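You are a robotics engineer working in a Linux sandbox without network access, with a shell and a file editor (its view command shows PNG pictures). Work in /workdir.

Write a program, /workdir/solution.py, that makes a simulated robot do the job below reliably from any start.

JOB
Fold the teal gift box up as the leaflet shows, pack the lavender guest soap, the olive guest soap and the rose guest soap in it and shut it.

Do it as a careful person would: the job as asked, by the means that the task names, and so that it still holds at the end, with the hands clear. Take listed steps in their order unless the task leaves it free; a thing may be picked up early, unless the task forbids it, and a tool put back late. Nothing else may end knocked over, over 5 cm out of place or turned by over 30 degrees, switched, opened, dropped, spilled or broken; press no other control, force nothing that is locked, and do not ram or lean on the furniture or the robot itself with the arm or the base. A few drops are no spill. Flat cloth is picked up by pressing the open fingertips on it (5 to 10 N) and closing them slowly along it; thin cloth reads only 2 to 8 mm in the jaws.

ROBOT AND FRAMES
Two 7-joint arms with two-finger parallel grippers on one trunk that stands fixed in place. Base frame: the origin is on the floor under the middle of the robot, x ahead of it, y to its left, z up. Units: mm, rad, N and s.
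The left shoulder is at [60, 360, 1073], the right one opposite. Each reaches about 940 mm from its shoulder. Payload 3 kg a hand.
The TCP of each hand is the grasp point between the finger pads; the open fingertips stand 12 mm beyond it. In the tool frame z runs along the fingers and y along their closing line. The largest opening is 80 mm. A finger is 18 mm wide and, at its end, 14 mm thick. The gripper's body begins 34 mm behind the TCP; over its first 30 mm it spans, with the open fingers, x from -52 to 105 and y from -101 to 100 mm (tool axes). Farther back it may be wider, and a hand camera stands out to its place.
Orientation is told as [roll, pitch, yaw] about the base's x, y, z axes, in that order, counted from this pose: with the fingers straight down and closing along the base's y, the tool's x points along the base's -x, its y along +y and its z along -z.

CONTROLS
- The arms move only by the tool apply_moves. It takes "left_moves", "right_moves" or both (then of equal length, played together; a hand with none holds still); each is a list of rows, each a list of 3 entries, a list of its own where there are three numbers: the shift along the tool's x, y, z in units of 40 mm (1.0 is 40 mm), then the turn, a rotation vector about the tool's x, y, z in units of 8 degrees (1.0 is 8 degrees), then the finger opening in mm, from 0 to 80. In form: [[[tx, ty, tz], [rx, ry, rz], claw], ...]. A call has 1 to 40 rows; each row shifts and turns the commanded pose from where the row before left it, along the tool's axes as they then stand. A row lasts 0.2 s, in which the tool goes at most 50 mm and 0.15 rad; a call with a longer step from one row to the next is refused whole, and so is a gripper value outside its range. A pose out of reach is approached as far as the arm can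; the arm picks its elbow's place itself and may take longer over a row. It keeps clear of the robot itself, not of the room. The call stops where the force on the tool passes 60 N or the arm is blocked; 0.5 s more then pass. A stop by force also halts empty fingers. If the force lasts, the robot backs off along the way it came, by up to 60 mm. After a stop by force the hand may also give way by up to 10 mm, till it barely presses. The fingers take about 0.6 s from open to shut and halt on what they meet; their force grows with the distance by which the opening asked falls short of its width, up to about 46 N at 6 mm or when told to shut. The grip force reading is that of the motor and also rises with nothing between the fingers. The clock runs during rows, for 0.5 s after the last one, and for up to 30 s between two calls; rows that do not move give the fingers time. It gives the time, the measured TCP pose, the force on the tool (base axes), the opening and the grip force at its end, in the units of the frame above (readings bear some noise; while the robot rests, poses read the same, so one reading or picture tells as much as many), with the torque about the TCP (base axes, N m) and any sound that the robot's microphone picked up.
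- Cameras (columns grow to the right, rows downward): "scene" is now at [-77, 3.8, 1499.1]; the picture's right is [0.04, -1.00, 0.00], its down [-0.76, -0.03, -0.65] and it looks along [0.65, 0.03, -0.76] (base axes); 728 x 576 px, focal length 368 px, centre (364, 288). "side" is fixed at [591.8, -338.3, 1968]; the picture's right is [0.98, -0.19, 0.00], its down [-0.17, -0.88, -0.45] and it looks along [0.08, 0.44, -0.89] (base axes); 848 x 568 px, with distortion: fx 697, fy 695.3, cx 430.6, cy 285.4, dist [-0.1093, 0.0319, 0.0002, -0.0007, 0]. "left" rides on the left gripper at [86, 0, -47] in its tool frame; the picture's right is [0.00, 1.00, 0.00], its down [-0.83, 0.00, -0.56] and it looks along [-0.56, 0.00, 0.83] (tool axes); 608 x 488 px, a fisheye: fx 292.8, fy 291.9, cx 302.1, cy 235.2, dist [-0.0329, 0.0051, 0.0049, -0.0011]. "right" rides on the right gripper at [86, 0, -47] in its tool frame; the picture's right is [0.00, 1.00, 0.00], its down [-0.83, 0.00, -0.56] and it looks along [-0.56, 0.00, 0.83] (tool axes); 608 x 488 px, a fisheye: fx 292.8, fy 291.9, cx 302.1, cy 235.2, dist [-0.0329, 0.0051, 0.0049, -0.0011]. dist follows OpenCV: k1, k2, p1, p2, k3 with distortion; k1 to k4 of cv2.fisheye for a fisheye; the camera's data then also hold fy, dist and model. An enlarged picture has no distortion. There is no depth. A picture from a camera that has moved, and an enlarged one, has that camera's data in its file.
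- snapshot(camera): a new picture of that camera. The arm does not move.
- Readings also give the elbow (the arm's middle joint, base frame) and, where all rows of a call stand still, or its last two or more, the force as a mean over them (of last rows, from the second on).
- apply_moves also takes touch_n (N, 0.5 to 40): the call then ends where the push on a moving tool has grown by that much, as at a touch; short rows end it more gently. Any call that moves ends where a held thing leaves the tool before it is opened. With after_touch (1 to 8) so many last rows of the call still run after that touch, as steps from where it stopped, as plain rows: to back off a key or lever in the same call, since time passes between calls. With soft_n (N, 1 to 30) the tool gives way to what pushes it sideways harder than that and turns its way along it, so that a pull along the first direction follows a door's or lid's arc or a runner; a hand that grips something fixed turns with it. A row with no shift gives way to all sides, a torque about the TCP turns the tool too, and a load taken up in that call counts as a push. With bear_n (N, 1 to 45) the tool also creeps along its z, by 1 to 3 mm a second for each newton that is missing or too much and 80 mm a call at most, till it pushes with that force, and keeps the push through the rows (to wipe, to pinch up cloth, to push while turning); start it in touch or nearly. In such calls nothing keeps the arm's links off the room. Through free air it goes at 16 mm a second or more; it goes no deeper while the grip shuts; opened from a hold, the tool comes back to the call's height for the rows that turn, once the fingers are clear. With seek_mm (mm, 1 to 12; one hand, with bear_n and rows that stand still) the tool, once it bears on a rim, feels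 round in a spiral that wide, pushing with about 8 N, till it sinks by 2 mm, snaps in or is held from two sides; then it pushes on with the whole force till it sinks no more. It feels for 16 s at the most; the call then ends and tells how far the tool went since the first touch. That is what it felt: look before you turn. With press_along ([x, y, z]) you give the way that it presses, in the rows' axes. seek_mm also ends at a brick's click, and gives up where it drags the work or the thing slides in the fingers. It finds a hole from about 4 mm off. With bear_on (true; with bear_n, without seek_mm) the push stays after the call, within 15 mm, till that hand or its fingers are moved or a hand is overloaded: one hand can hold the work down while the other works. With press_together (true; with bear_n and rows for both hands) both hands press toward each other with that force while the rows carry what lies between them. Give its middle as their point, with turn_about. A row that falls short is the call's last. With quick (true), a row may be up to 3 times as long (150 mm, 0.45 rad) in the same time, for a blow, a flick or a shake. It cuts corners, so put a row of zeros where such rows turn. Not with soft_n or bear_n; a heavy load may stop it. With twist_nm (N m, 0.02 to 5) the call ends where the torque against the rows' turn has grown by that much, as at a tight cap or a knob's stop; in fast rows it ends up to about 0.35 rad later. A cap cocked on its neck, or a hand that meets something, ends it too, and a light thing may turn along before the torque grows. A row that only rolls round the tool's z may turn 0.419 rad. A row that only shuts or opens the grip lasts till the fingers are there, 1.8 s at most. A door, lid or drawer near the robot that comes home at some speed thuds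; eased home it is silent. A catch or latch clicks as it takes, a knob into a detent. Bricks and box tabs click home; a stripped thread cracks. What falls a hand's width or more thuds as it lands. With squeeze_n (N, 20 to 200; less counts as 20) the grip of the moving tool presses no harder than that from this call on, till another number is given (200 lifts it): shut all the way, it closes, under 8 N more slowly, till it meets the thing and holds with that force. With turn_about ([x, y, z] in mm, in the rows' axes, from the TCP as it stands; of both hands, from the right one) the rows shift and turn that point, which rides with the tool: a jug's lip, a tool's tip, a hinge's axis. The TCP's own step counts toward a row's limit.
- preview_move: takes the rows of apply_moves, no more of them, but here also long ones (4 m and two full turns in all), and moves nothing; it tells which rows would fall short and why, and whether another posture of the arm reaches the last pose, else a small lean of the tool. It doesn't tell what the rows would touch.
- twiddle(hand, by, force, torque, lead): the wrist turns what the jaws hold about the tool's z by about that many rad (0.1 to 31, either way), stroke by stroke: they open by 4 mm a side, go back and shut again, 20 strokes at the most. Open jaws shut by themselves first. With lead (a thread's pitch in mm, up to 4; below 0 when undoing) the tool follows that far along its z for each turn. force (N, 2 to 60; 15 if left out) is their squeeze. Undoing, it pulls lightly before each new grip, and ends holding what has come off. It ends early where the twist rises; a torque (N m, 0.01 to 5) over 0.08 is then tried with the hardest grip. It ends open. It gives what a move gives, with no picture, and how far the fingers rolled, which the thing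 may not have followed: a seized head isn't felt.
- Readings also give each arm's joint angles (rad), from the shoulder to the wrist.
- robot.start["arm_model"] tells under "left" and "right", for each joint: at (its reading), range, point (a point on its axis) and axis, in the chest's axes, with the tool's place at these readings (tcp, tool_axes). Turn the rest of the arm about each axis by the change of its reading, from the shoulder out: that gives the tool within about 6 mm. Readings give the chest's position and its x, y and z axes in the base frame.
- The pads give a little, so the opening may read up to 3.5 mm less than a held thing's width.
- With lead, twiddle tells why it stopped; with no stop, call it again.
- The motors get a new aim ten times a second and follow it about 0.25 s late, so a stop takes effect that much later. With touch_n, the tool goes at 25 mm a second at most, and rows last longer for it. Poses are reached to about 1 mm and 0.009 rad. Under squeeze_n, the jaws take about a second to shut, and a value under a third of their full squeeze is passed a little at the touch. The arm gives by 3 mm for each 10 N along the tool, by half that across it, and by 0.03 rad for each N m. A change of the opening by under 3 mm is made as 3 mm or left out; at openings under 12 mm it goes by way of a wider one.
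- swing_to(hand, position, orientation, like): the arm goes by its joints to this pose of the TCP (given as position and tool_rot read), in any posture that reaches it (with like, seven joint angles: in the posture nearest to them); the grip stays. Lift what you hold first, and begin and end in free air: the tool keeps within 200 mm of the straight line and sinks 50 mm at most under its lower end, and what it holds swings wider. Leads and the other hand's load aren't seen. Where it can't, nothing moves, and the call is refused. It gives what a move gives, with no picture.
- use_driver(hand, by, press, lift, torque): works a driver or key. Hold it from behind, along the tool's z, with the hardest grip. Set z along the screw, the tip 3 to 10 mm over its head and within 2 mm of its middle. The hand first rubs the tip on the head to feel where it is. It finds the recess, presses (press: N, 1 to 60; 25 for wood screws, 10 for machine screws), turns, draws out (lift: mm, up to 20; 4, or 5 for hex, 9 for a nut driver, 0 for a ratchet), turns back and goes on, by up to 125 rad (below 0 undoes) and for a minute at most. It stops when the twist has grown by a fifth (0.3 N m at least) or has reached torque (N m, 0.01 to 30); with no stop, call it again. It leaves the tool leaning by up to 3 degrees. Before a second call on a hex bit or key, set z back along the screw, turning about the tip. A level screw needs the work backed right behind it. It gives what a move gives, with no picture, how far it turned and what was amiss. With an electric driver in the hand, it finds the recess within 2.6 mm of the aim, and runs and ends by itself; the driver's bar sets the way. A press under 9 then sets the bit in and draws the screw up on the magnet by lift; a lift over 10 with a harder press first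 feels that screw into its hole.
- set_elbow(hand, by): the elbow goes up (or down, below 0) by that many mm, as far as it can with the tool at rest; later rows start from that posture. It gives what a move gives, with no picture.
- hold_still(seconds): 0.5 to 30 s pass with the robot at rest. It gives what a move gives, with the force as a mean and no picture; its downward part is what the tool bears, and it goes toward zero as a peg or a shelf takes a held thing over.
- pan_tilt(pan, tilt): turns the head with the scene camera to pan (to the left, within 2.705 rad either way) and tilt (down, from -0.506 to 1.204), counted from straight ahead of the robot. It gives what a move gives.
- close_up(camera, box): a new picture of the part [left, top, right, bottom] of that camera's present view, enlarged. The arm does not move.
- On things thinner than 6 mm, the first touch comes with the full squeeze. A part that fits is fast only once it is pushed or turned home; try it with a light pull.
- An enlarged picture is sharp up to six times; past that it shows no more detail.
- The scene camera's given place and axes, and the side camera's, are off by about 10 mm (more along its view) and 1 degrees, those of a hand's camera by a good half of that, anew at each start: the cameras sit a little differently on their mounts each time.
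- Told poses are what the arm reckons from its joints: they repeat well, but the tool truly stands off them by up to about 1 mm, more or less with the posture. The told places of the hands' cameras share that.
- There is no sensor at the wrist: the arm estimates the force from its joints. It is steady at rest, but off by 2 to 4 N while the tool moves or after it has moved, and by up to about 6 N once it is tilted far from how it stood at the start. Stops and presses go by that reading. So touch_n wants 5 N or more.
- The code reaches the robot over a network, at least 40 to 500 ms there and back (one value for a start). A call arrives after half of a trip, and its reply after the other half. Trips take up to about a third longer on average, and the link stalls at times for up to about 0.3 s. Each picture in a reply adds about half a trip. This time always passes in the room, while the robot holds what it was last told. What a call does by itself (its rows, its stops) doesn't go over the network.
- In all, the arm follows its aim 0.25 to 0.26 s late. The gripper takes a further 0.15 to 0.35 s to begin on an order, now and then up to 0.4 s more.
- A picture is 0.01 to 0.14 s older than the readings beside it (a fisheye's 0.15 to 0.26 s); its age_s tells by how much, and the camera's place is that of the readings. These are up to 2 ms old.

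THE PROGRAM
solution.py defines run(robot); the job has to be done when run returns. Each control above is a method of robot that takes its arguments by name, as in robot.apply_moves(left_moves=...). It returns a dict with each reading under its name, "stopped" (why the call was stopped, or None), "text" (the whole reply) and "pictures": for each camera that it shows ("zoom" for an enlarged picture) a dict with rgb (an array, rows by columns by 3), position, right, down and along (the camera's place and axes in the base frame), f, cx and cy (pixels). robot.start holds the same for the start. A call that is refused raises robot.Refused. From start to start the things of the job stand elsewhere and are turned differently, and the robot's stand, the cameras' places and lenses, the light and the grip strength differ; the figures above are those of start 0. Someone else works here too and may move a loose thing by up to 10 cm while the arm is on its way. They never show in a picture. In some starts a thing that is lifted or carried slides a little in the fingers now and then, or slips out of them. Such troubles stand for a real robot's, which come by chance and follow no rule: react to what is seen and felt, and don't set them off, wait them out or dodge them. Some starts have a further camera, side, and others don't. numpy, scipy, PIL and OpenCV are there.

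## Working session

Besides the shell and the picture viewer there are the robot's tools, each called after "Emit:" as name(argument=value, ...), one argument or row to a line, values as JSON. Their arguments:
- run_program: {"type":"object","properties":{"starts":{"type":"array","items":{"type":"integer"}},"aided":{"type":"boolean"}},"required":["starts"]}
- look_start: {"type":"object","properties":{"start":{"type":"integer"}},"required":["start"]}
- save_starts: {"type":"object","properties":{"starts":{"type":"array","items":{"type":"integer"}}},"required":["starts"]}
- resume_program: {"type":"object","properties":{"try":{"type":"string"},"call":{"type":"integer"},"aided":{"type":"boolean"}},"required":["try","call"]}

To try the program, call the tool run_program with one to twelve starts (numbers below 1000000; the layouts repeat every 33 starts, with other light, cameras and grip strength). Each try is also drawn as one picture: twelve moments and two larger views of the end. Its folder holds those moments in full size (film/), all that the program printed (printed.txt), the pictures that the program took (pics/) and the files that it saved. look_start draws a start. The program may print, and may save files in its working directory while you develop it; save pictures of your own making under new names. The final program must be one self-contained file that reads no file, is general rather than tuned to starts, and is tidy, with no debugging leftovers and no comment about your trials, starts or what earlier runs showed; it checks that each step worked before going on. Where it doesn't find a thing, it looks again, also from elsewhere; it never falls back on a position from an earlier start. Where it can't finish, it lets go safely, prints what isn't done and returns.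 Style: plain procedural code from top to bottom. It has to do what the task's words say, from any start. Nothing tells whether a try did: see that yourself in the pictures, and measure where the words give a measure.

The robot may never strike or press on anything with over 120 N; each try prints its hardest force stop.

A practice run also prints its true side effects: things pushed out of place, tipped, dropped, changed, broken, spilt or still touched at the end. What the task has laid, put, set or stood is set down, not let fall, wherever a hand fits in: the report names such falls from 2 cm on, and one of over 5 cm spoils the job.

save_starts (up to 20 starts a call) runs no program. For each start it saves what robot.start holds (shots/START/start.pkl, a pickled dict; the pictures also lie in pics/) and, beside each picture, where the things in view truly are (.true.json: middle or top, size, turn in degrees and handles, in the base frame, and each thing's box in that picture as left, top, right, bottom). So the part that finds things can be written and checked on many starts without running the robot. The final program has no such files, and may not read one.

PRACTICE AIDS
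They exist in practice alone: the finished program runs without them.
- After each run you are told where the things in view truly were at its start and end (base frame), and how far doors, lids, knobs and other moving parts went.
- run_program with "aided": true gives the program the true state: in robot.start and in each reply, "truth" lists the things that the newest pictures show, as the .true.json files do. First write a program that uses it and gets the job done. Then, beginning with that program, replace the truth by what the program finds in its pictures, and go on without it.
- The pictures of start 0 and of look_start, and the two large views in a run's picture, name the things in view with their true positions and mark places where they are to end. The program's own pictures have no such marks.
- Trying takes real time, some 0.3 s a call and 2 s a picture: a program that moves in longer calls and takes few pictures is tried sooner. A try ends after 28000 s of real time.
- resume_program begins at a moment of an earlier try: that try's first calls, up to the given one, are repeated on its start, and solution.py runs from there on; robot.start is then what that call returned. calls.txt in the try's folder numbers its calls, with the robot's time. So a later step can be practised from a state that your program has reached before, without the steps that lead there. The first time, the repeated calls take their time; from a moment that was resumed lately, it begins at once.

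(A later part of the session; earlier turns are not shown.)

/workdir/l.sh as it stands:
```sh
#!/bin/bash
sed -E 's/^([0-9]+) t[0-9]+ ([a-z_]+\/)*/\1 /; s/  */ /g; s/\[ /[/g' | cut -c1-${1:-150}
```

Emit:
run_program(
  starts=[66,67,68,69,70,73,74,75],
)

```text
start 66: the program ran to its end; ended at 1127 s after 511 calls; force stops 0; side effects: none; picture: runs/060_start66/film.png
truly, at the start (base frame, mm): teal gift box middle [627.0, 319.0, 744.0], turned -25.0 degrees; lavender guest soap middle [842.0, -42.0, 763.0], turned 80.0 degrees; teal gift box inside top [627.0, 320.0, 746.0], turned -25.0 degrees; olive guest soap middle [772.0, -26.0, 763.0], turned 77.0 degrees; rose guest soap middle [702.0, -10.0, 763.0], turned 74.0 degrees; teal gift box left side middle [518.0, 370.0, 744.0], turned to 0.0 degrees (shut 90.0, open 0.0); teal gift box left front ear middle [480.0, 291.0, 744.0], turned to -0.0 degrees (shut 90.0, open 0.0); teal gift box left back ear middle [555.0, 447.0, 744.0], turned to 0.0 degrees (shut 90.0, open 0.0); teal gift box front wall middle [590.0, 241.0, 744.0], turned to -0.0 degrees (shut 90.0, open 0.0); teal gift box back wall middle [664.0, 396.0, 744.0], turned to -0.0 degrees (shut 90.0, open 0.0); teal gift box wall top middle [578.0, 216.0, 744.0], turned to -0.0 degrees (shut 90.0, open 0.0); teal gift box inner wall middle [567.0, 192.0, 744.0], turned to -0.0 degrees (shut 90.0, open 0.0); teal gift box left lid wing middle [600.0, 518.0, 744.0], turned to 0.0 degrees (shut 90.0, open 0.0); teal gift box lid middle [698.0, 469.0, 744.0], turned to -0.0 degrees (shut 90.0, open 0.0); teal gift box right side middle [736.0, 267.0, 744.0], turned to 0.0 degrees (shut 90.0, open 0.0); teal gift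 box right front ear middle [698.0, 188.0, 744.0], turned to -0.0 degrees (shut 90.0, open 0.0)
truly, at the end (base frame, mm): teal gift box middle [584.0, 149.0, 744.0], turned 9.0 degrees; lavender guest soap middle [619.0, 160.0, 756.0], turned -84.0 degrees; teal gift box inside top [584.0, 151.0, 746.0], turned 9.0 degrees; olive guest soap middle [575.0, 153.0, 756.0], turned 98.0 degrees; rose guest soap middle [535.0, 148.0, 756.0], turned -82.0 degrees; teal gift box left back ear middle [506.0, 196.0, 768.0], turned to 89.4 degrees (shut 90.0, open 0.0); hand towel middle [774.0, -368.0, 1175.0], its own corners [[656.0, -394.0, 1047.0], [892.0, -356.0, 1049.0], [885.0, -334.0, 1057.0], [657.0, -382.0, 1059.0]], 6% lying open
truly, parts that move: teal gift box left side turns from 90 (shut) to 0 (open) degrees: 0 at the start, 0 to 135.7 on the way, 89.8 at the end; teal gift box left front ear turns from 90 (shut) to 0 (open) degrees: -0 at the start, -2.6 to 125.2 on the way, 89.6 at the end; teal gift box left back ear turns from 90 (shut) to 0 (open) degrees: 0 at the start, -2.6 to 148.7 on the way, 89.4 at the end; teal gift box front wall turns from 90 (shut) to 0 (open) degrees: -0 at the start, -0 to 90.6 on the way, 89.4 at the end; teal gift box back wall turns from 90 (shut) to 0 (open) degrees: -0 at the start, -0.7 to 90.5 on the way, 87.6 at the end; teal gift box wall top turns from 90 (shut) to 0 (open) degrees: -0 at the start, -1 to 98.4 on the way, 90.5 at the end; teal gift box inner wall turns from 90 (shut) to 0 (open) degrees: -0 at the start, -0.6 to 111.4 on the way, 88.7 at the end; teal gift box left lid wing turns from 90 (shut) to 0 (open) degrees: 0 at the start, 0 to 169.9 on the way, 99.2 at the end
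The box is folded, packed and shut.

start 67: the program ran to its end; ended at 1012 s after 504 calls; force stops 0; side effects: none; picture: runs/060_start67/film.png
truly, at the start (base frame, mm): teal gift box middle [531.0, 290.0, 748.0], turned -78.0 degrees; lavender guest soap middle [476.0, -48.0, 767.0], turned -125.0 degrees; teal gift box inside top [532.0, 291.0, 749.0], turned -78.0 degrees; olive guest soap middle [533.0, -92.0, 767.0], turned -128.0 degrees; rose guest soap middle [589.0, -136.0, 767.0], turned -131.0 degrees; teal gift box front wall middle [447.0, 272.0, 748.0], turned to -0.0 degrees (shut 90.0, open 0.0); teal gift box back wall middle [614.0, 309.0, 748.0], turned to -0.0 degrees (shut 90.0, open 0.0); teal gift box left side middle [505.0, 408.0, 748.0], turned to 0.0 degrees (shut 90.0, open 0.0); teal gift box wall top middle [420.0, 266.0, 748.0], turned to -0.0 degrees (shut 90.0, open 0.0); soap drying board middle [533.0, -92.0, 751.0], turned -128.0 degrees; teal gift box left front ear middle [419.0, 389.0, 748.0], turned to -0.0 degrees (shut 90.0, open 0.0); teal gift box left back ear middle [588.0, 426.0, 748.0], turned to 0.0 degrees (shut 90.0, open 0.0); hand towel middle [634.0, -366.0, 1179.0], its own corners [[516.0, -393.0, 1051.0], [751.0, -354.0, 1053.0], [745.0, -332.0, 1061.0], [517.0, -382.0, 1062.0]], 6% lying open; teal gift box inner wall middle [394.0, 260.0, 748.0], turned to -0.0 degrees (shut 90.0, open 0.0); teal gift box right side middle [556.0, 172.0, 748.0], turned to 0.0 degrees (shut 90.0, open 0.0); teal gift box right front ear middle [471.0, 154.0, 748.0], turned to -0.0 degrees (shut 90.0, open 0.0)
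truly, at the end (base frame, mm): teal gift box middle [470.0, 201.0, 748.0], turned 9.0 degrees; lavender guest soap middle [500.0, 212.0, 760.0], turned 97.0 degrees; teal gift box inside top [469.0, 202.0, 749.0], turned 9.0 degrees; olive guest soap middle [458.0, 205.0, 760.0], turned 99.0 degrees; rose guest soap middle [419.0, 199.0, 760.0], turned 99.0 degrees; hand towel middle [634.0, -366.0, 1179.0], its own corners [[516.0, -393.0, 1051.0], [751.0, -354.0, 1053.0], [745.0, -332.0, 1061.0], [517.0, -382.0, 1062.0]], 6% lying open; teal gift box left back ear middle [391.0, 247.0, 772.0], turned to 89.5 degrees (shut 90.0, open 0.0); teal gift box back wall middle [459.0, 262.0, 772.0], turned to 89.2 degrees (shut 90.0, open 0.0); teal gift box right back ear middle [529.0, 270.0, 772.0], turned to 89.5 degrees (shut 90.0, open 0.0); teal gift box lid middle [469.0, 206.0, 793.0], turned to 93.7 degrees (shut 90.0, open 0.0); teal gift box left lid wing middle [381.0, 190.0, 776.0], turned to 99.0 degrees (shut 90.0, open 0.0); teal gift box left side middle [374.0, 185.0, 772.0], turned to 89.6 degrees (shut 90.0, open 0.0); teal gift box right lid wing middle [557.0, 219.0, 776.0], turned to 97.4 degrees (shut 90.0, open 0.0); teal gift box right side middle [565.0, 217.0, 772.0], turned to 89.6 degrees (shut 90.0, open 0.0); soap drying board middle [533.0, -92.0, 751.0], turned -128.0 degrees; teal gift box wall top middle [479.0, 143.0, 796.0], turned to 87.1 degrees (shut 90.0, open 0.0)
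truly, parts that move: teal gift box front wall turns from 90 (shut) to 0 (open) degrees: -0 at the start, -0 to 94.2 on the way, 89.4 at the end; teal gift box back wall turns from 90 (shut) to 0 (open) degrees: -0 at the start, -0.7 to 90.5 on the way, 89.2 at the end; teal gift box left side turns from 90 (shut) to 0 (open) degrees: 0 at the start, 0 to 135 on the way, 89.6 at the end; teal gift box wall top turns from 90 (shut) to 0 (open) degrees: -0 at the start, -0 to 87.4 on the way, 87.1 at the end; teal gift box left front ear turns from 90 (shut) to 0 (open) degrees: -0 at the start, -1.4 to 128.1 on the way, 89.6 at the end; teal gift box left back ear turns from 90 (shut) to 0 (open) degrees: 0 at the start, -1.4 to 150.2 on the way, 89.5 at the end; teal gift box inner wall turns from 90 (shut) to 0 (open) degrees: -0 at the start, -0 to 119.2 on the way, 92 at the end; teal gift box right side turns from 90 (shut) to 0 (open) degrees: 0 at the start, 0 to 133.3 on the way, 89.6 at the end
shut_lid: the left hand did not get where it was sent (stopped in row 11 (left hand): the force on the tool changed by as much as was asked; the commanded pose now lies on the row's line, as far along as the tool got)
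The box is folded, packed and shut.

start 68: the program ran to its end; ended at 1082 s after 517 calls; force stops 0; side effects: none; picture: runs/060_start68/film.png
truly, at the start (base frame, mm): teal gift box middle [520.0, 352.0, 737.0], turned 23.0 degrees; lavender guest soap middle [825.0, 20.0, 756.0], turned 83.0 degrees; teal gift box inside top [519.0, 354.0, 738.0], turned 23.0 degrees; olive guest soap middle [755.0, 32.0, 756.0], turned 80.0 degrees; rose guest soap middle [684.0, 44.0, 756.0], turned 77.0 degrees; soap drying board middle [755.0, 32.0, 740.0], turned 80.0 degrees; teal gift box back wall middle [486.0, 431.0, 737.0], turned to -0.0 degrees (shut 90.0, open 0.0); teal gift box left back ear middle [375.0, 383.0, 737.0], turned to 0.0 degrees (shut 90.0, open 0.0); teal gift box lid middle [454.0, 505.0, 737.0], turned to -0.0 degrees (shut 90.0, open 0.0); teal gift box left side middle [409.0, 305.0, 737.0], turned to 0.0 degrees (shut 90.0, open 0.0); teal gift box left lid wing middle [352.0, 464.0, 737.0], turned to 0.0 degrees (shut 90.0, open 0.0); hand towel middle [694.0, -288.0, 1168.0], its own corners [[577.0, -320.0, 1040.0], [810.0, -271.0, 1042.0], [803.0, -249.0, 1050.0], [577.0, -309.0, 1051.0]], 6% lying open; teal gift box inner wall middle [575.0, 223.0, 737.0], turned to -0.0 degrees (shut 90.0, open 0.0); teal gift box right back ear middle [597.0, 478.0, 737.0], turned to 0.0 degrees (shut 90.0, open 0.0); teal gift box front wall middle [553.0, 273.0, 737.0], turned to -0.0 degrees (shut 90.0, open 0.0); teal gift box lid flap middle [424.0, 575.0, 737.0], turned to 0.0 degrees (shut 90.0, open 0.0)
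truly, at the end (base frame, mm): teal gift box middle [513.0, 175.0, 737.0], turned 14.0 degrees; lavender guest soap middle [548.0, 191.0, 749.0], turned -77.0 degrees; teal gift box inside top [513.0, 177.0, 738.0], turned 14.0 degrees; olive guest soap middle [505.0, 181.0, 749.0], turned 103.0 degrees; rose guest soap middle [465.0, 171.0, 749.0], turned 104.0 degrees; hand towel middle [694.0, -288.0, 1168.0], its own corners [[577.0, -320.0, 1040.0], [810.0, -271.0, 1042.0], [803.0, -249.0, 1050.0], [577.0, -309.0, 1051.0]], 6% lying open; teal gift box left back ear middle [431.0, 215.0, 761.0], turned to 89.4 degrees (shut 90.0, open 0.0); teal gift box back wall middle [498.0, 236.0, 761.0], turned to 87.6 degrees (shut 90.0, open 0.0); teal gift box right back ear middle [567.0, 249.0, 761.0], turned to 89.5 degrees (shut 90.0, open 0.0); teal gift box lid middle [511.0, 182.0, 782.0], turned to 95.5 degrees (shut 90.0, open 0.0); teal gift box left lid wing middle [425.0, 159.0, 764.0], turned to 99.5 degrees (shut 90.0, open 0.0); teal gift box left side middle [419.0, 152.0, 761.0], turned to 89.8 degrees (shut 90.0, open 0.0)
truly, parts that move: teal gift box back wall turns from 90 (shut) to 0 (open) degrees: -0 at the start, -0.7 to 90.5 on the way, 87.6 at the end; teal gift box left back ear turns from 90 (shut) to 0 (open) degrees: 0 at the start, -3 to 148.6 on the way, 89.4 at the end; teal gift box lid turns from 90 (shut) to 0 (open) degrees: -0 at the start, -0.4 to 95.5 on the way, 95.5 at the end; teal gift box left side turns from 90 (shut) to 0 (open) degrees: 0 at the start, 0 to 135.9 on the way, 89.8 at the end; teal gift box left lid wing turns from 90 (shut) to 0 (open) degrees: 0 at the start, 0 to 170.8 on the way, 99.5 at the end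; teal gift box inner wall turns from 90 (shut) to 0 (open) degrees: -0 at the start, -0.2 to 108.5 on the way, 89.8 at the end; teal gift box right back ear turns from 90 (shut) to 0 (open) degrees: 0 at the start, 0 to 151.9 on the way, 89.5 at the end; teal gift box front wall turns from 90 (shut) to 0 (open) degrees: -0 at the start, -0 to 92.8 on the way, 89.4 at the end
The box is folded, packed and shut.

start 69: the program ran to its end; ended at 971 s after 475 calls; force stops 0; side effects: none; picture: runs/060_start69/film.png
truly, at the start (base frame, mm): teal gift box middle [502.0, -53.0, 750.0], turned -85.0 degrees; lavender guest soap middle [590.0, -342.0, 769.0], turned 93.0 degrees; teal gift box inside top [504.0, -53.0, 751.0], turned -85.0 degrees; olive guest soap middle [518.0, -342.0, 769.0], turned 90.0 degrees; rose guest soap middle [446.0, -341.0, 769.0], turned 87.0 degrees; teal gift box back wall middle [588.0, -46.0, 750.0], turned to -0.0 degrees (shut 90.0, open 0.0); teal gift box lid middle [668.0, -39.0, 750.0], turned to -0.0 degrees (shut 90.0, open 0.0); soap drying board middle [518.0, -342.0, 753.0], turned 90.0 degrees; hand towel middle [385.0, -671.0, 1181.0], its own corners [[267.0, -643.0, 1053.0], [496.0, -711.0, 1055.0], [500.0, -688.0, 1063.0], [273.0, -633.0, 1064.0]], 6% lying open; teal gift box left lid wing middle [662.0, 70.0, 750.0], turned to 0.0 degrees (shut 90.0, open 0.0); teal gift box left back ear middle [577.0, 74.0, 750.0], turned to 0.0 degrees (shut 90.0, open 0.0); teal gift box lid flap middle [744.0, -33.0, 750.0], turned to 0.0 degrees (shut 90.0, open 0.0); teal gift box right lid wing middle [680.0, -148.0, 750.0], turned to 0.0 degrees (shut 90.0, open 0.0); teal gift box right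 back ear middle [597.0, -166.0, 750.0], turned to 0.0 degrees (shut 90.0, open 0.0); teal gift box left side middle [492.0, 68.0, 750.0], turned to 0.0 degrees (shut 90.0, open 0.0); teal gift box right front ear middle [425.0, -180.0, 750.0], turned to -0.0 degrees (shut 90.0, open 0.0)
truly, at the end (base frame, mm): teal gift box middle [567.0, -94.0, 750.0], turned -20.0 degrees; lavender guest soap middle [608.0, -101.0, 762.0], turned 70.0 degrees; teal gift box inside top [568.0, -93.0, 751.0], turned -20.0 degrees; olive guest soap middle [569.0, -85.0, 762.0], turned 67.0 degrees; rose guest soap middle [530.0, -73.0, 762.0], turned 70.0 degrees; teal gift box wall top middle [547.0, -149.0, 798.0], turned to 87.3 degrees (shut 90.0, open 0.0); teal gift box left front ear middle [484.0, -126.0, 774.0], turned to 89.6 degrees (shut 90.0, open 0.0); hand towel middle [385.0, -671.0, 1181.0], its own corners [[267.0, -643.0, 1053.0], [496.0, -711.0, 1055.0], [500.0, -688.0, 1063.0], [273.0, -633.0, 1064.0]], 6% lying open; soap drying board middle [518.0, -342.0, 753.0], turned 90.0 degrees; teal gift box front wall middle [546.0, -152.0, 774.0], turned to 89.4 degrees (shut 90.0, open 0.0); teal gift box inner wall middle [549.0, -146.0, 775.0], turned to 91.9 degrees (shut 90.0, open 0.0); teal gift box lid flap middle [550.0, -142.0, 773.0], turned to 88.1 degrees (shut 90.0, open 0.0); teal gift box left lid wing middle [484.0, -61.0, 778.0], turned to 99.8 degrees (shut 90.0, open 0.0); teal gift box left side middle [476.0, -61.0, 774.0], turned to 89.4 degrees (shut 90.0, open 0.0); teal gift box lid middle [569.0, -90.0, 795.0], turned to 92.2 degrees (shut 90.0, open 0.0); teal gift box right front ear middle [611.0, -172.0, 774.0], turned to 89.6 degrees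 (shut 90.0, open 0.0)
truly, parts that move: teal gift box back wall turns from 90 (shut) to 0 (open) degrees: -0 at the start, -0.8 to 90.5 on the way, 90.3 at the end; teal gift box lid turns from 90 (shut) to 0 (open) degrees: -0 at the start, -0.5 to 92.2 on the way, 92.2 at the end; teal gift box left lid wing turns from 90 (shut) to 0 (open) degrees: 0 at the start, 0 to 170.3 on the way, 99.8 at the end; teal gift box left back ear turns from 90 (shut) to 0 (open) degrees: 0 at the start, -2 to 150.1 on the way, 89.8 at the end; teal gift box lid flap turns from 90 (shut) to 0 (open) degrees: 0 at the start, 0 to 118.7 on the way, 88.1 at the end; teal gift box right lid wing turns from 90 (shut) to 0 (open) degrees: 0 at the start, 0 to 171.5 on the way, 98.2 at the end; teal gift box right back ear turns from 90 (shut) to 0 (open) degrees: 0 at the start, -1.1 to 151.2 on the way, 89.8 at the end; teal gift box left side turns from 90 (shut) to 0 (open) degrees: 0 at the start, 0 to 135.4 on the way, 89.4 at the end
pack_soap: the fingers did not get the rose soap
The box is folded, packed and shut.

start 70: the program ran to its end; ended at 1058 s after 500 calls; force stops 0; side effects: none; picture: runs/060_start70/film.png
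truly, at the start (base frame, mm): teal gift box middle [683.0, 279.0, 736.0], turned -175.0 degrees; lavender guest soap middle [886.0, -60.0, 755.0], turned 107.0 degrees; teal gift box inside top [683.0, 277.0, 738.0], turned -175.0 degrees; olive guest soap middle [816.0, -77.0, 755.0], turned 104.0 degrees; rose guest soap middle [746.0, -95.0, 755.0], turned 101.0 degrees; teal gift box right front ear middle [555.0, 355.0, 736.0], turned to -0.0 degrees (shut 90.0, open 0.0); teal gift box right side middle [563.0, 268.0, 736.0], turned to 0.0 degrees (shut 90.0, open 0.0); teal gift box right back ear middle [571.0, 183.0, 736.0], turned to 0.0 degrees (shut 90.0, open 0.0); teal gift box front wall middle [675.0, 364.0, 736.0], turned to -0.0 degrees (shut 90.0, open 0.0); teal gift box wall top middle [673.0, 391.0, 736.0], turned to -0.0 degrees (shut 90.0, open 0.0); teal gift box inner wall middle [670.0, 418.0, 736.0], turned to -0.0 degrees (shut 90.0, open 0.0); hand towel middle [776.0, -370.0, 1168.0], its own corners [[658.0, -398.0, 1040.0], [893.0, -356.0, 1041.0], [886.0, -334.0, 1050.0], [659.0, -386.0, 1051.0]], 6% lying open; teal gift box back wall middle [691.0, 193.0, 736.0], turned to -0.0 degrees (shut 90.0, open 0.0); teal gift box right lid wing middle [589.0, 100.0, 736.0], turned to 0.0 degrees (shut 90.0, open 0.0); teal gift box lid flap middle [705.0, 37.0, 736.0], turned to 0.0 degrees (shut 90.0, open 0.0); soap drying board middle [816.0, -77.0, 740.0], turned 104.0 degrees
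truly, at the end (base frame, mm): teal gift box middle [610.0, 75.0, 736.0], turned 4.0 degrees; lavender guest soap middle [649.0, 87.0, 748.0], turned -86.0 degrees; teal gift box inside top [610.0, 77.0, 738.0], turned 4.0 degrees; olive guest soap middle [611.0, 84.0, 748.0], turned 93.0 degrees; rose guest soap middle [568.0, 81.0, 748.0], turned 94.0 degrees; hand towel middle [776.0, -370.0, 1168.0], its own corners [[658.0, -398.0, 1040.0], [893.0, -356.0, 1041.0], [886.0, -334.0, 1050.0], [659.0, -386.0, 1051.0]], 6% lying open
truly, parts that move: teal gift box right front ear turns from 90 (shut) to 0 (open) degrees: -0 at the start, -0.1 to 129.6 on the way, 89.6 at the end; teal gift box right side turns from 90 (shut) to 0 (open) degrees: 0 at the start, 0 to 134.1 on the way, 89.8 at the end; teal gift box right back ear turns from 90 (shut) to 0 (open) degrees: 0 at the start, -0.1 to 150.2 on the way, 89.5 at the end; teal gift box front wall turns from 90 (shut) to 0 (open) degrees: -0 at the start, -0 to 90.6 on the way, 89.4 at the end; teal gift box wall top turns from 90 (shut) to 0 (open) degrees: -0 at the start, -1 to 98.2 on the way, 91.4 at the end; teal gift box inner wall turns from 90 (shut) to 0 (open) degrees: -0 at the start, -1.1 to 111.6 on the way, 87.8 at the end; teal gift box back wall turns from 90 (shut) to 0 (open) degrees: -0 at the start, -0.5 to 90.5 on the way, 87.6 at the end; teal gift box right lid wing turns from 90 (shut) to 0 (open) degrees: 0 at the start, 0 to 169.2 on the way, 97.5 at the end
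The box is folded, packed and shut.

start 73: the program ran to its end; ended at 1144 s after 551 calls; force stops 0; side effects: none; picture: runs/060_start73/film.png
truly, at the start (base frame, mm): teal gift box middle [696.0, 344.0, 750.0], turned 43.0 degrees; lavender guest soap middle [761.0, -45.0, 769.0], turned 19.0 degrees; teal gift box inside top [695.0, 345.0, 751.0], turned 43.0 degrees; olive guest soap middle [741.0, 24.0, 769.0], turned 16.0 degrees; rose guest soap middle [721.0, 94.0, 769.0], turned 13.0 degrees; teal gift box left lid wing middle [501.0, 392.0, 750.0], turned to 0.0 degrees (shut 90.0, open 0.0); hand towel middle [709.0, -305.0, 1181.0], its own corners [[589.0, -321.0, 1053.0], [828.0, -304.0, 1055.0], [823.0, -281.0, 1063.0], [591.0, -309.0, 1064.0]], 6% lying open; teal gift box left back ear middle [550.0, 323.0, 750.0], turned to 0.0 degrees (shut 90.0, open 0.0); teal gift box lid middle [582.0, 465.0, 750.0], turned to -0.0 degrees (shut 90.0, open 0.0); teal gift box lid flap middle [530.0, 520.0, 750.0], turned to 0.0 degrees (shut 90.0, open 0.0); teal gift box back wall middle [637.0, 406.0, 750.0], turned to -0.0 degrees (shut 90.0, open 0.0); soap drying board middle [741.0, 24.0, 753.0], turned 16.0 degrees; teal gift box left side middle [609.0, 261.0, 750.0], turned to 0.0 degrees (shut 90.0, open 0.0); teal gift box right lid wing middle [660.0, 542.0, 750.0], turned to 0.0 degrees (shut 90.0, open 0.0); teal gift box left front ear middle [669.0, 198.0, 750.0], turned to -0.0 degrees (shut 90.0, open 0.0); teal gift box right back ear middle [725.0, 489.0, 750.0], turned to 0.0 degrees (shut 90.0, open 0.0)
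truly, at the end (base frame, mm): teal gift box middle [561.0, 167.0, 750.0], turned 5.0 degrees; lavender guest soap middle [603.0, 177.0, 762.0], turned -85.0 degrees; teal gift box inside top [561.0, 168.0, 751.0], turned 5.0 degrees; olive guest soap middle [558.0, 173.0, 762.0], turned 94.0 degrees; rose guest soap middle [515.0, 170.0, 762.0], turned 94.0 degrees; hand towel middle [709.0, -305.0, 1181.0], its own corners [[589.0, -321.0, 1053.0], [828.0, -304.0, 1055.0], [823.0, -281.0, 1063.0], [591.0, -309.0, 1064.0]], 6% lying open; teal gift box left back ear middle [486.0, 219.0, 774.0], turned to 89.6 degrees (shut 90.0, open 0.0); teal gift box back wall middle [555.0, 228.0, 774.0], turned to 89.7 degrees (shut 90.0, open 0.0); teal gift box left lid wing middle [472.0, 162.0, 778.0], turned to 100.1 degrees (shut 90.0, open 0.0); teal gift box left side middle [464.0, 158.0, 774.0], turned to 89.4 degrees (shut 90.0, open 0.0)
truly, parts that move: teal gift box left lid wing turns from 90 (shut) to 0 (open) degrees: 0 at the start, 0 to 170.7 on the way, 100.1 at the end; teal gift box left back ear turns from 90 (shut) to 0 (open) degrees: 0 at the start, -1.8 to 150.3 on the way, 89.6 at the end; teal gift box lid turns from 90 (shut) to 0 (open) degrees: -0 at the start, -0.4 to 92.3 on the way, 92.3 at the end; teal gift box lid flap turns from 90 (shut) to 0 (open) degrees: 0 at the start, 0 to 113.7 on the way, 87.8 at the end; teal gift box back wall turns from 90 (shut) to 0 (open) degrees: -0 at the start, -0.6 to 90.5 on the way, 89.7 at the end; teal gift box left side turns from 90 (shut) to 0 (open) degrees: 0 at the start, 0 to 135.2 on the way, 89.4 at the end; teal gift box right lid wing turns from 90 (shut) to 0 (open) degrees: 0 at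 the start, 0 to 171 on the way, 99.4 at the end; teal gift box left front ear turns from 90 (shut) to 0 (open) degrees: -0 at the start, -1.8 to 128.1 on the way, 89.6 at the end
The box is folded, packed and shut.

start 74: the program ran to its end; ended at 1604 s after 638 calls; force stops 0; side effects: none; picture: runs/060_start74/film.png
truly, at the start (base frame, mm): teal gift box middle [684.0, 201.0, 751.0], turned -4.0 degrees; lavender guest soap middle [682.0, -241.0, 770.0], turned -3.0 degrees; teal gift box inside top [684.0, 203.0, 752.0], turned -4.0 degrees; olive guest soap middle [689.0, -169.0, 770.0], turned -6.0 degrees; rose guest soap middle [696.0, -97.0, 770.0], turned -9.0 degrees; teal gift box left back ear middle [570.0, 295.0, 751.0], turned to 0.0 degrees (shut 90.0, open 0.0); teal gift box left lid wing middle [587.0, 378.0, 751.0], turned to 0.0 degrees (shut 90.0, open 0.0); soap drying board middle [689.0, -169.0, 754.0], turned -6.0 degrees; teal gift box left side middle [563.0, 210.0, 751.0], turned to 0.0 degrees (shut 90.0, open 0.0); teal gift box back wall middle [690.0, 287.0, 751.0], turned to -0.0 degrees (shut 90.0, open 0.0); teal gift box lid middle [696.0, 367.0, 751.0], turned to -0.0 degrees (shut 90.0, open 0.0); teal gift box lid flap middle [702.0, 443.0, 751.0], turned to 0.0 degrees (shut 90.0, open 0.0); hand towel middle [762.0, -480.0, 1182.0], its own corners [[641.0, -494.0, 1054.0], [880.0, -480.0, 1056.0], [875.0, -457.0, 1064.0], [643.0, -483.0, 1065.0]], 6% lying open; teal gift box left front ear middle [557.0, 123.0, 751.0], turned to -0.0 degrees (shut 90.0, open 0.0); teal gift box front wall middle [677.0, 116.0, 751.0], turned to -0.0 degrees (shut 90.0, open 0.0); teal gift box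 right back ear middle [810.0, 277.0, 751.0], turned to 0.0 degrees (shut 90.0, open 0.0)
truly, at the end (base frame, mm): teal gift box middle [618.0, 105.0, 751.0], turned 4.0 degrees; lavender guest soap middle [653.0, 116.0, 763.0], turned -87.0 degrees; teal gift box inside top [618.0, 106.0, 752.0], turned 4.0 degrees; olive guest soap middle [610.0, 113.0, 763.0], turned -87.0 degrees; rose guest soap middle [569.0, 111.0, 763.0], turned -88.0 degrees
truly, parts that move: teal gift box left back ear turns from 90 (shut) to 0 (open) degrees: 0 at the start, -2.4 to 149.3 on the way, 89.5 at the end; teal gift box left lid wing turns from 90 (shut) to 0 (open) degrees: 0 at the start, 0 to 170.6 on the way, 99.7 at the end; teal gift box left side turns from 90 (shut) to 0 (open) degrees: 0 at the start, 0 to 135.6 on the way, 89.8 at the end; teal gift box back wall turns from 90 (shut) to 0 (open) degrees: -0 at the start, -0.5 to 90.5 on the way, 87.6 at the end; teal gift box lid turns from 90 (shut) to 0 (open) degrees: -0 at the start, -0.7 to 95.4 on the way, 95.4 at the end; teal gift box lid flap turns from 90 (shut) to 0 (open) degrees: 0 at the start, 0 to 116.6 on the way, 84.2 at the end; teal gift box left front ear turns from 90 (shut) to 0 (open) degrees: -0 at the start, -2.5 to 130.2 on the way, 89.6 at the end; teal gift box front wall turns from 90 (shut) to 0 (open) degrees: -0 at the start, -1.1 to 94.1 on the way, 89.4 at the end
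pack_soap: the fingers did not get the olive soap
The box is folded, packed and shut.

start 75: the program ran to its end; ended at 1352 s after 589 calls; force stops 0; side effects: none; picture: runs/060_start75/film.png
truly, at the start (base frame, mm): teal gift box middle [604.0, 285.0, 736.0], turned 6.0 degrees; lavender guest soap middle [695.0, 26.0, 755.0], turned 136.0 degrees; teal gift box inside top [604.0, 287.0, 738.0], turned 6.0 degrees; olive guest soap middle [643.0, -23.0, 755.0], turned 133.0 degrees; rose guest soap middle [590.0, -72.0, 755.0], turned 130.0 degrees; hand towel middle [580.0, -400.0, 1167.0], its own corners [[459.0, -406.0, 1039.0], [698.0, -408.0, 1041.0], [695.0, -385.0, 1049.0], [462.0, -395.0, 1051.0]], 6% lying open; teal gift box left side middle [484.0, 273.0, 736.0], turned to 0.0 degrees (shut 90.0, open 0.0); teal gift box left back ear middle [476.0, 358.0, 736.0], turned to 0.0 degrees (shut 90.0, open 0.0); teal gift box left front ear middle [493.0, 186.0, 736.0], turned to -0.0 degrees (shut 90.0, open 0.0); teal gift box left lid wing middle [478.0, 442.0, 736.0], turned to 0.0 degrees (shut 90.0, open 0.0); teal gift box back wall middle [596.0, 370.0, 736.0], turned to -0.0 degrees (shut 90.0, open 0.0); soap drying board middle [643.0, -23.0, 740.0], turned 133.0 degrees; teal gift box front wall middle [613.0, 200.0, 736.0], turned to -0.0 degrees (shut 90.0, open 0.0); teal gift box lid middle [588.0, 450.0, 736.0], turned to -0.0 degrees (shut 90.0, open 0.0); teal gift box wall top middle [615.0, 172.0, 736.0], turned to -0.0 degrees (shut 90.0, open 0.0); teal gift box inner wall middle [618.0, 146.0, 736.0], turned to -0.0 degrees (shut 90.0, open 0.0)
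truly, at the end (base frame, mm): teal gift box middle [501.0, 163.0, 736.0], turned 0.0 degrees; lavender guest soap middle [544.0, 171.0, 748.0], turned 93.0 degrees; teal gift box inside top [501.0, 165.0, 738.0], turned 0.0 degrees; olive guest soap middle [500.0, 172.0, 748.0], turned 90.0 degrees; rose guest soap middle [458.0, 170.0, 748.0], turned 90.0 degrees; hand towel middle [580.0, -400.0, 1167.0], its own corners [[459.0, -406.0, 1039.0], [698.0, -408.0, 1041.0], [695.0, -385.0, 1049.0], [462.0, -395.0, 1051.0]], 6% lying open; teal gift box left back ear middle [431.0, 221.0, 760.0], turned to 89.5 degrees (shut 90.0, open 0.0); teal gift box back wall middle [501.0, 226.0, 760.0], turned to 87.6 degrees (shut 90.0, open 0.0); teal gift box left lid wing middle [411.0, 168.0, 764.0], turned to 96.6 degrees (shut 90.0, open 0.0); teal gift box left side middle [404.0, 163.0, 760.0], turned to 89.6 degrees (shut 90.0, open 0.0); teal gift box lid middle [501.0, 170.0, 782.0], turned to 94.9 degrees (shut 90.0, open 0.0)
truly, parts that move: teal gift box left side turns from 90 (shut) to 0 (open) degrees: 0 at the start, 0 to 135.2 on the way, 89.6 at the end; teal gift box left back ear turns from 90 (shut) to 0 (open) degrees: 0 at the start, -1.8 to 148.2 on the way, 89.5 at the end; teal gift box left front ear turns from 90 (shut) to 0 (open) degrees: -0 at the start, -1.8 to 130.1 on the way, 89.6 at the end; teal gift box left lid wing turns from 90 (shut) to 0 (open) degrees: 0 at the start, 0 to 168 on the way, 96.6 at the end; teal gift box back wall turns from 90 (shut) to 0 (open) degrees: -0 at the start, -0.6 to 90.5 on the way, 87.6 at the end; teal gift box front wall turns from 90 (shut) to 0 (open) degrees: -0 at the start, -0 to 91.1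 on the way, 89.4 at the end; teal gift box lid turns from 90 (shut) to 0 (open) degrees: -0 at the start, -0.4 to 94.9 on the way, 94.9 at the end; teal gift box wall top turns from 90 (shut) to 0 (open) degrees: -0 at the start, -3.8 to 97.3 on the way, 90 at the end
roll_front: the fingers did not get the front wall
pack_soap: the lavender soap slipped out of the fingers
The box is folded, packed and shut.
```

```bash
cd /workdir && for r in 67 69 74 75; do echo == $r; grep -n -B14 -A8 '## PRINT' runs/060_start$r/log.txt | grep -v 'box is folded' | sed -E 's/^[0-9]+[-:]//' | ./l.sh 130 | head -52; done
```

```text
== 67
445 /pack_soap/find_soap/soap_views/close_up
## soap olive scene [456. 204. 767.] 21
446 /pack_soap/find_soap/soap_views/close_up
## soap rose scene [418. 198. 767.] 21
## done 19 check_soaps 446 t879
447 travel R [-120.6 -301.9 284.8] F [0 -3 0] g49.9
448 swing swing right [-0.1 0.4 0.9 2.2 0.4 0.4 -1.4]
449 travel R [-0.2 -65.6 58. ] F [-1 -1 -1] g49.9
450 touch_down R [-0.8 -65.8 48.3] F [-1 -1 0] g49.9 touch
451 bear R [-0.7 -65.5 48.1] F [-5 -3 16] g50.1
452 travel L [-44.6 267.8 256.3] F [0 -1 1] g0.0
453 swing swing left [-2.3 0.8 1.8 2.7 -0.1 0.8 -0.1]
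454 travel L [-0.3 223.1 67.1] F [1 -1 1] g0.0
455 tuck_flap L [-0.3 151.9 111.6] F [0 1 0] g0.0 touch
## PRINT shut_lid: the left hand did not get where it was sent (stopped in row 11 (left hand): the force on the tool changed by as
456 let_go L [-0.6 180.1 145.9] F [0 -1 0] g40.0
457 grip L [-0.3 179.8 146.4] F [1 -1 0] g80.0
458 let_go R [-0.7 -90.4 79.2] F [-1 -2 -2] g49.9
459 grip R [-0.6 -90.3 79.2] F [-1 -2 -1] g80.0
460 rise R [-0.2 -90.4 119.7] F [0 0 -2] g80.0
461 rise L [0.5 180.4 208.9] F [2 -1 -1] g80.0
462 rise R [0.1 -91.2 208.3] F [0 -1 -2] g80.0
463 swing swing left [-2.3 1.1 2.2 2.7 -0.8 1.3 0.4]
--
494 close_up
## look 0.96/0.92 494 [467.9 203.5 9.6] LS=90 RS=90 LFE=90 RFE=90 LBE=90 RBE=90 FW=90 WT=90 IW=90 BW=87 LID=87 LW=99 RW=98 FL=70
495 travel L [-43.2 162. 225.8] F [0 -1 1] g59.8
496 swing swing left [-1.2 0.7 1.5 2.5 -1. 0.9 -0.3]
497 travel L [-0.2 -34.7 97. ] F [-1 1 2] g59.8
498 shut_lid L [-0.1 -34.6 51. ] F [0 -1 0] g59.8
499 wait
500 rise L [-0.3 -34.5 199.3] F [-1 -1 -1] g59.8
501 wait
502 swing swing left [-2.1 1.1 2.2 2.7 -0.8 1.3 0.7]
503 travel L [-69.7 292.3 301.8] F [0 -1 1] g59.8
504 close_up
## look 0.98/0.94 504 [468. 203.5 9.6] LS=90 RS=90 LFE=90 RFE=90 LBE=90 RBE=90 FW=90 WT=90 IW=90 BW=88 LID=88 LW=99 RW=98 FL=70
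## done 20 shut_lid 504 t1012
== 69
395 close_up
## soap olive scene [572. -84. 761.] 36
## done 17 pack_soap 395 t818
396 close_up
## soap rose scene [447. -342. 768.] 36
397 travel R [-96.1 -262.6 286.2] F [0 1 0] g80.0
398 swing swing right [0.1 -0.3 -0. 2.7 -0. 0.7 0.1]
399 travel R [-19.2 -274.6 108.5] F [0 0 1] g80.0
400 snapshot
## soap rose right [447. -342. 767.] 36
401 travel R [-18.1 -274.1 86.9] F [-1 0 -1] g80.0
402 take_soap R [-17.7 -274.3 62. ] F [0 0 0] g80.0
403 take_soap R [-18.9 -274.4 17.1] F [1 -1 1] g80.0
404 grip R [-18.9 -274.4 17.2] F [2 -1 1] g0.0
## PRINT pack_soap: the fingers did not get the rose soap
405 let_go R [-18.9 -274.5 62. ] F [-2 2 -2] g0.0
406 grip R [-18.9 -274.5 62. ] F [-2 2 -1] g79.8
407 rise R [-19.3 -274.5 120. ] F [0 1 0] g79.8
408 rise R [-18.8 -274.8 208.3] F [0 1 -1] g79.8
409 swing swing right [0.2 -0.7 0. 2.7 0. 1.1 0.2]
410 travel R [-147. -254.8 350.4] F [1 1 0] g79.8
411 close_up
## look 0.94/0.97 411 [569.9 -91. -19.5] LS=90 RS=90 LFE=90 RFE=90 LBE=90 RBE=90 FW=90 WT=90 IW=90 BW=38 LID=0 LW=93 RW=98 FL=70
--
465 close_up
## look 0.99/0.99 465 [565.7 -93.8 -19.6] LS=90 RS=90 LFE=90 RFE=90 LBE=90 RBE=90 FW=90 WT=90 IW=90 BW=90 LID=90 LW=93 RW=98 FL=90
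466 travel L [-237.4 266.7 220.9] F [0 1 -1] g60.3
467 swing swing left [-0.1 0.9 1. 1.8 -0.9 1. -0.7]
468 travel L [0.2 -35.6 95.3] F [-1 0 -1] g60.3
469 shut_lid L [-0.4 -34. 52.2] F [0 0 -2] g60.3
470 wait
471 rise L [-0.3 -33.5 200.9] F [0 2 -1] g60.3
472 wait
473 swing swing left [-1.6 1. 2. 2.6 -0.9 1.3 1. ]
474 travel L [-395.3 468.5 299.4] F [-1 -1 -1] g60.3
475 close_up
## look 1.00/1.00 475 [565.5 -94.2 -19.8] LS=90 RS=90 LFE=90 RFE=90 LBE=90 RBE=90 FW=90 WT=90 IW=90 BW=90 LID=90 LW=93 RW=98 FL=90
## done 20 shut_lid 475 t971
== 74
534 close_up
## soap lavender scene [656. 121. 763.] 36
## done 16 pack_soap 534 t1356
535 close_up
## soap olive scene [692. -168. 770.] 36
536 travel R [-163.3 -334.3 285.9] F [-2 1 1] g80.1
537 swing swing right [0.3 0.4 0. 1.9 -0. 0.9 -1.2]
538 travel R [49.7 -284.6 108.7] F [-1 1 0] g80.1
539 snapshot
## soap olive right [690. -166. 769.] 36
540 travel R [47.1 -281.9 87.1] F [-1 0 0] g80.1
541 take_soap R [48.2 -282.9 62.7] F [0 -1 2] g80.1
542 take_soap R [47.6 -281.5 17.1] F [0 1 1] g80.1
543 grip R [47.4 -281.7 16.9] F [0 1 1] g0.0
## PRINT pack_soap: the fingers did not get the olive soap
544 let_go R [47.8 -281.7 62.3] F [0 1 0] g0.0
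545 grip R [48. -281.7 62.4] F [0 1 0] g80.1
546 rise R [47.9 -281.4 119.9] F [0 1 0] g80.1
547 rise R [47.9 -282.1 209.8] F [-1 2 0] g80.1
548 swing swing right [0.3 -0.3 -0. 2.4 0. 1. 0.3]
549 travel R [-304.4 -368.6 349. ] F [0 0 1] g80.1
550 close_up
## look 0.98/0.99 550 [619.8 111.3 4.5] LS=90 RS=90 LFE=90 RFE=90 LBE=90 RBE=90 FW=90 WT=90 IW=90 BW=38 LID=0 LW=99 RW=99 FL=70
--
628 close_up
## look 0.93/0.84 628 [617.6 105.9 4.3] LS=90 RS=90 LFE=90 RFE=90 LBE=90 RBE=90 FW=90 WT=90 IW=90 BW=90 LID=90 LW=99 RW=99 FL=70
629 travel L [-143.7 222.1 220. ] F [-1 1 2] g60.2
630 swing swing left [-0.6 0.8 1.1 2. -0.9 1. -0.5]
631 travel L [0.2 -35.1 95.9] F [0 2 1] g60.2
632 shut_lid L [-0.2 -35.2 51.9] F [-1 2 3] g60.2
633 wait
634 rise L [0.8 -35.1 199.9] F [-1 1 1] g60.2
635 wait
636 swing swing left [-1.8 1. 2. 2.5 -0.9 1.3 0.8]
637 travel L [-239.4 392.6 299.9] F [-1 2 1] g60.2
638 close_up
## look 0.91/0.76 638 [618.2 109.7 5.1] LS=90 RS=90 LFE=90 RFE=90 LBE=90 RBE=90 FW=90 WT=90 IW=90 BW=85 LID=90 LW=99 RW=99 FL=90
## done 20 shut_lid 638 t1603
== 75
244 come_down R [51.9 -183.1 -4.3] F [0 0 -2] g0.0
245 come_down R [53. -183.5 1.9] F [0 0 -1] g0.0
246 bear R [52.4 -171.8 2.2] F [0 -3 1] g0.0
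247 lift_edge R [53.1 -142.6 50.6] F [1 1 0] g0.0
248 lift_edge R [53.3 -193.5 31.3] F [0 0 0] g0.0
249 roll_front R [65.7 -210.2 5.1] F [1 1 -1] g44.3
250 roll_front R [65.8 -154.5 47.7] F [1 0 -2] g44.3
251 roll_front R [65.2 -49.1 49.8] F [1 0 -1] g36.4
252 roll_front R [66.5 -44.7 29.8] F [1 1 -2] g36.4
253 roll_front R [66.6 -49.8 15.8] F [1 -1 -1] g27.4
254 rise L [-8.5 97.7 13.5] F [-1 0 -1] g79.9
255 rise L [-7.6 97.9 100.9] F [0 -1 0] g79.9
256 roll_front R [65.7 -49. 13.2] F [1 1 -2] g27.4
257 roll_front R [66. -57.8 16.2] F [1 0 -1] g2.9
## PRINT roll_front: the fingers did not get the front wall
258 let_go L [-16.3 97.5 144.9] F [-1 0 -1] g79.9
259 grip L [-16.2 97.6 144.8] F [-1 0 -1] g79.9
260 grip R [66. -57.8 16.3] F [1 1 0] g22.7
261 let_go R [73.8 -63.1 59.9] F [1 1 0] g22.7
262 grip R [73.6 -63.2 59.9] F [1 1 0] g79.6
263 rise R [73.6 -62.7 119.8] F [1 0 -1] g79.6
264 rise R [73.7 -62.9 127.7] F [1 1 -2] g79.6
265 swing swing left [-2.1 1. 2. 2.6 -0.9 1.2 0.6]
--
462 travel R [-21. -330.1 294.1] F [0 -1 -2] g79.6
463 swing swing right [0.5 0.6 -0. 1.6 0. 1. -0.3]
464 travel R [185.1 -152.4 108.8] F [0 -1 0] g79.6
465 snapshot
## soap lavender right [697. 26. 755.] 21
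466 travel R [190.3 -147.6 92.8] F [-1 -1 -2] g79.6
467 take_soap R [190.8 -148.2 67.7] F [0 0 -2] g79.6
468 take_soap R [191.4 -147.9 22.5] F [0 0 -1] g79.6
469 grip R [191.3 -147.9 22.5] F [0 0 -1] g59.4
470 lay_soap R [191. -148.3 52.6] F [0 0 -3] g59.4
471 rise R [191.4 -148.2 79.4] F [-1 -1 -2] g49.3 STOP:nd): the held thing left the tool; the commanded pose is now the measured o
472 travel R [38.1 4.1 80.4] F [0 1 -2] g0.0
473 travel R [37.9 6.9 80.4] F [-1 -1 -1] g0.0
474 grip R [37.9 6.9 80.4] F [-1 -1 -1] g0.0
## PRINT pack_soap: the lavender soap slipped out of the fingers
475 let_go R [37.5 6.4 124.9] F [0 -1 -1] g0.0
476 grip R [37.8 7.2 125.3] F [-1 -2 -2] g79.9
477 rise R [37.5 6.8 209.2] F [-1 -1 -2] g79.9
478 swing swing right [0.6 -0.3 -0. 2.4 -0. 1. 0.6]
479 travel R [-160.6 -449.3 364.1] F [-1 0 -2] g79.9
480 close_up
## look 0.98/0.96 480 [502.5 169.3 0.5] LS=90 RS=90 LFE=90 RFE=90 LBE=90 RBE=90 FW=90 WT=90 IW=90 BW=38 LID=0 LW=99 RW=98 FL=70
481 close_up
--
579 close_up
## look 1.00/1.00 579 [500. 162.9 0.5] LS=90 RS=90 LFE=90 RFE=90 LBE=90 RBE=90 FW=90 WT=90 IW=90 BW=90 LID=90 LW=99 RW=98 FL=90
580 travel L [-89.2 177.2 228.8] F [-1 0 0] g60.1
581 swing swing left [-0.9 0.7 1.3 2.4 -1. 0.8 -0.4]
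```

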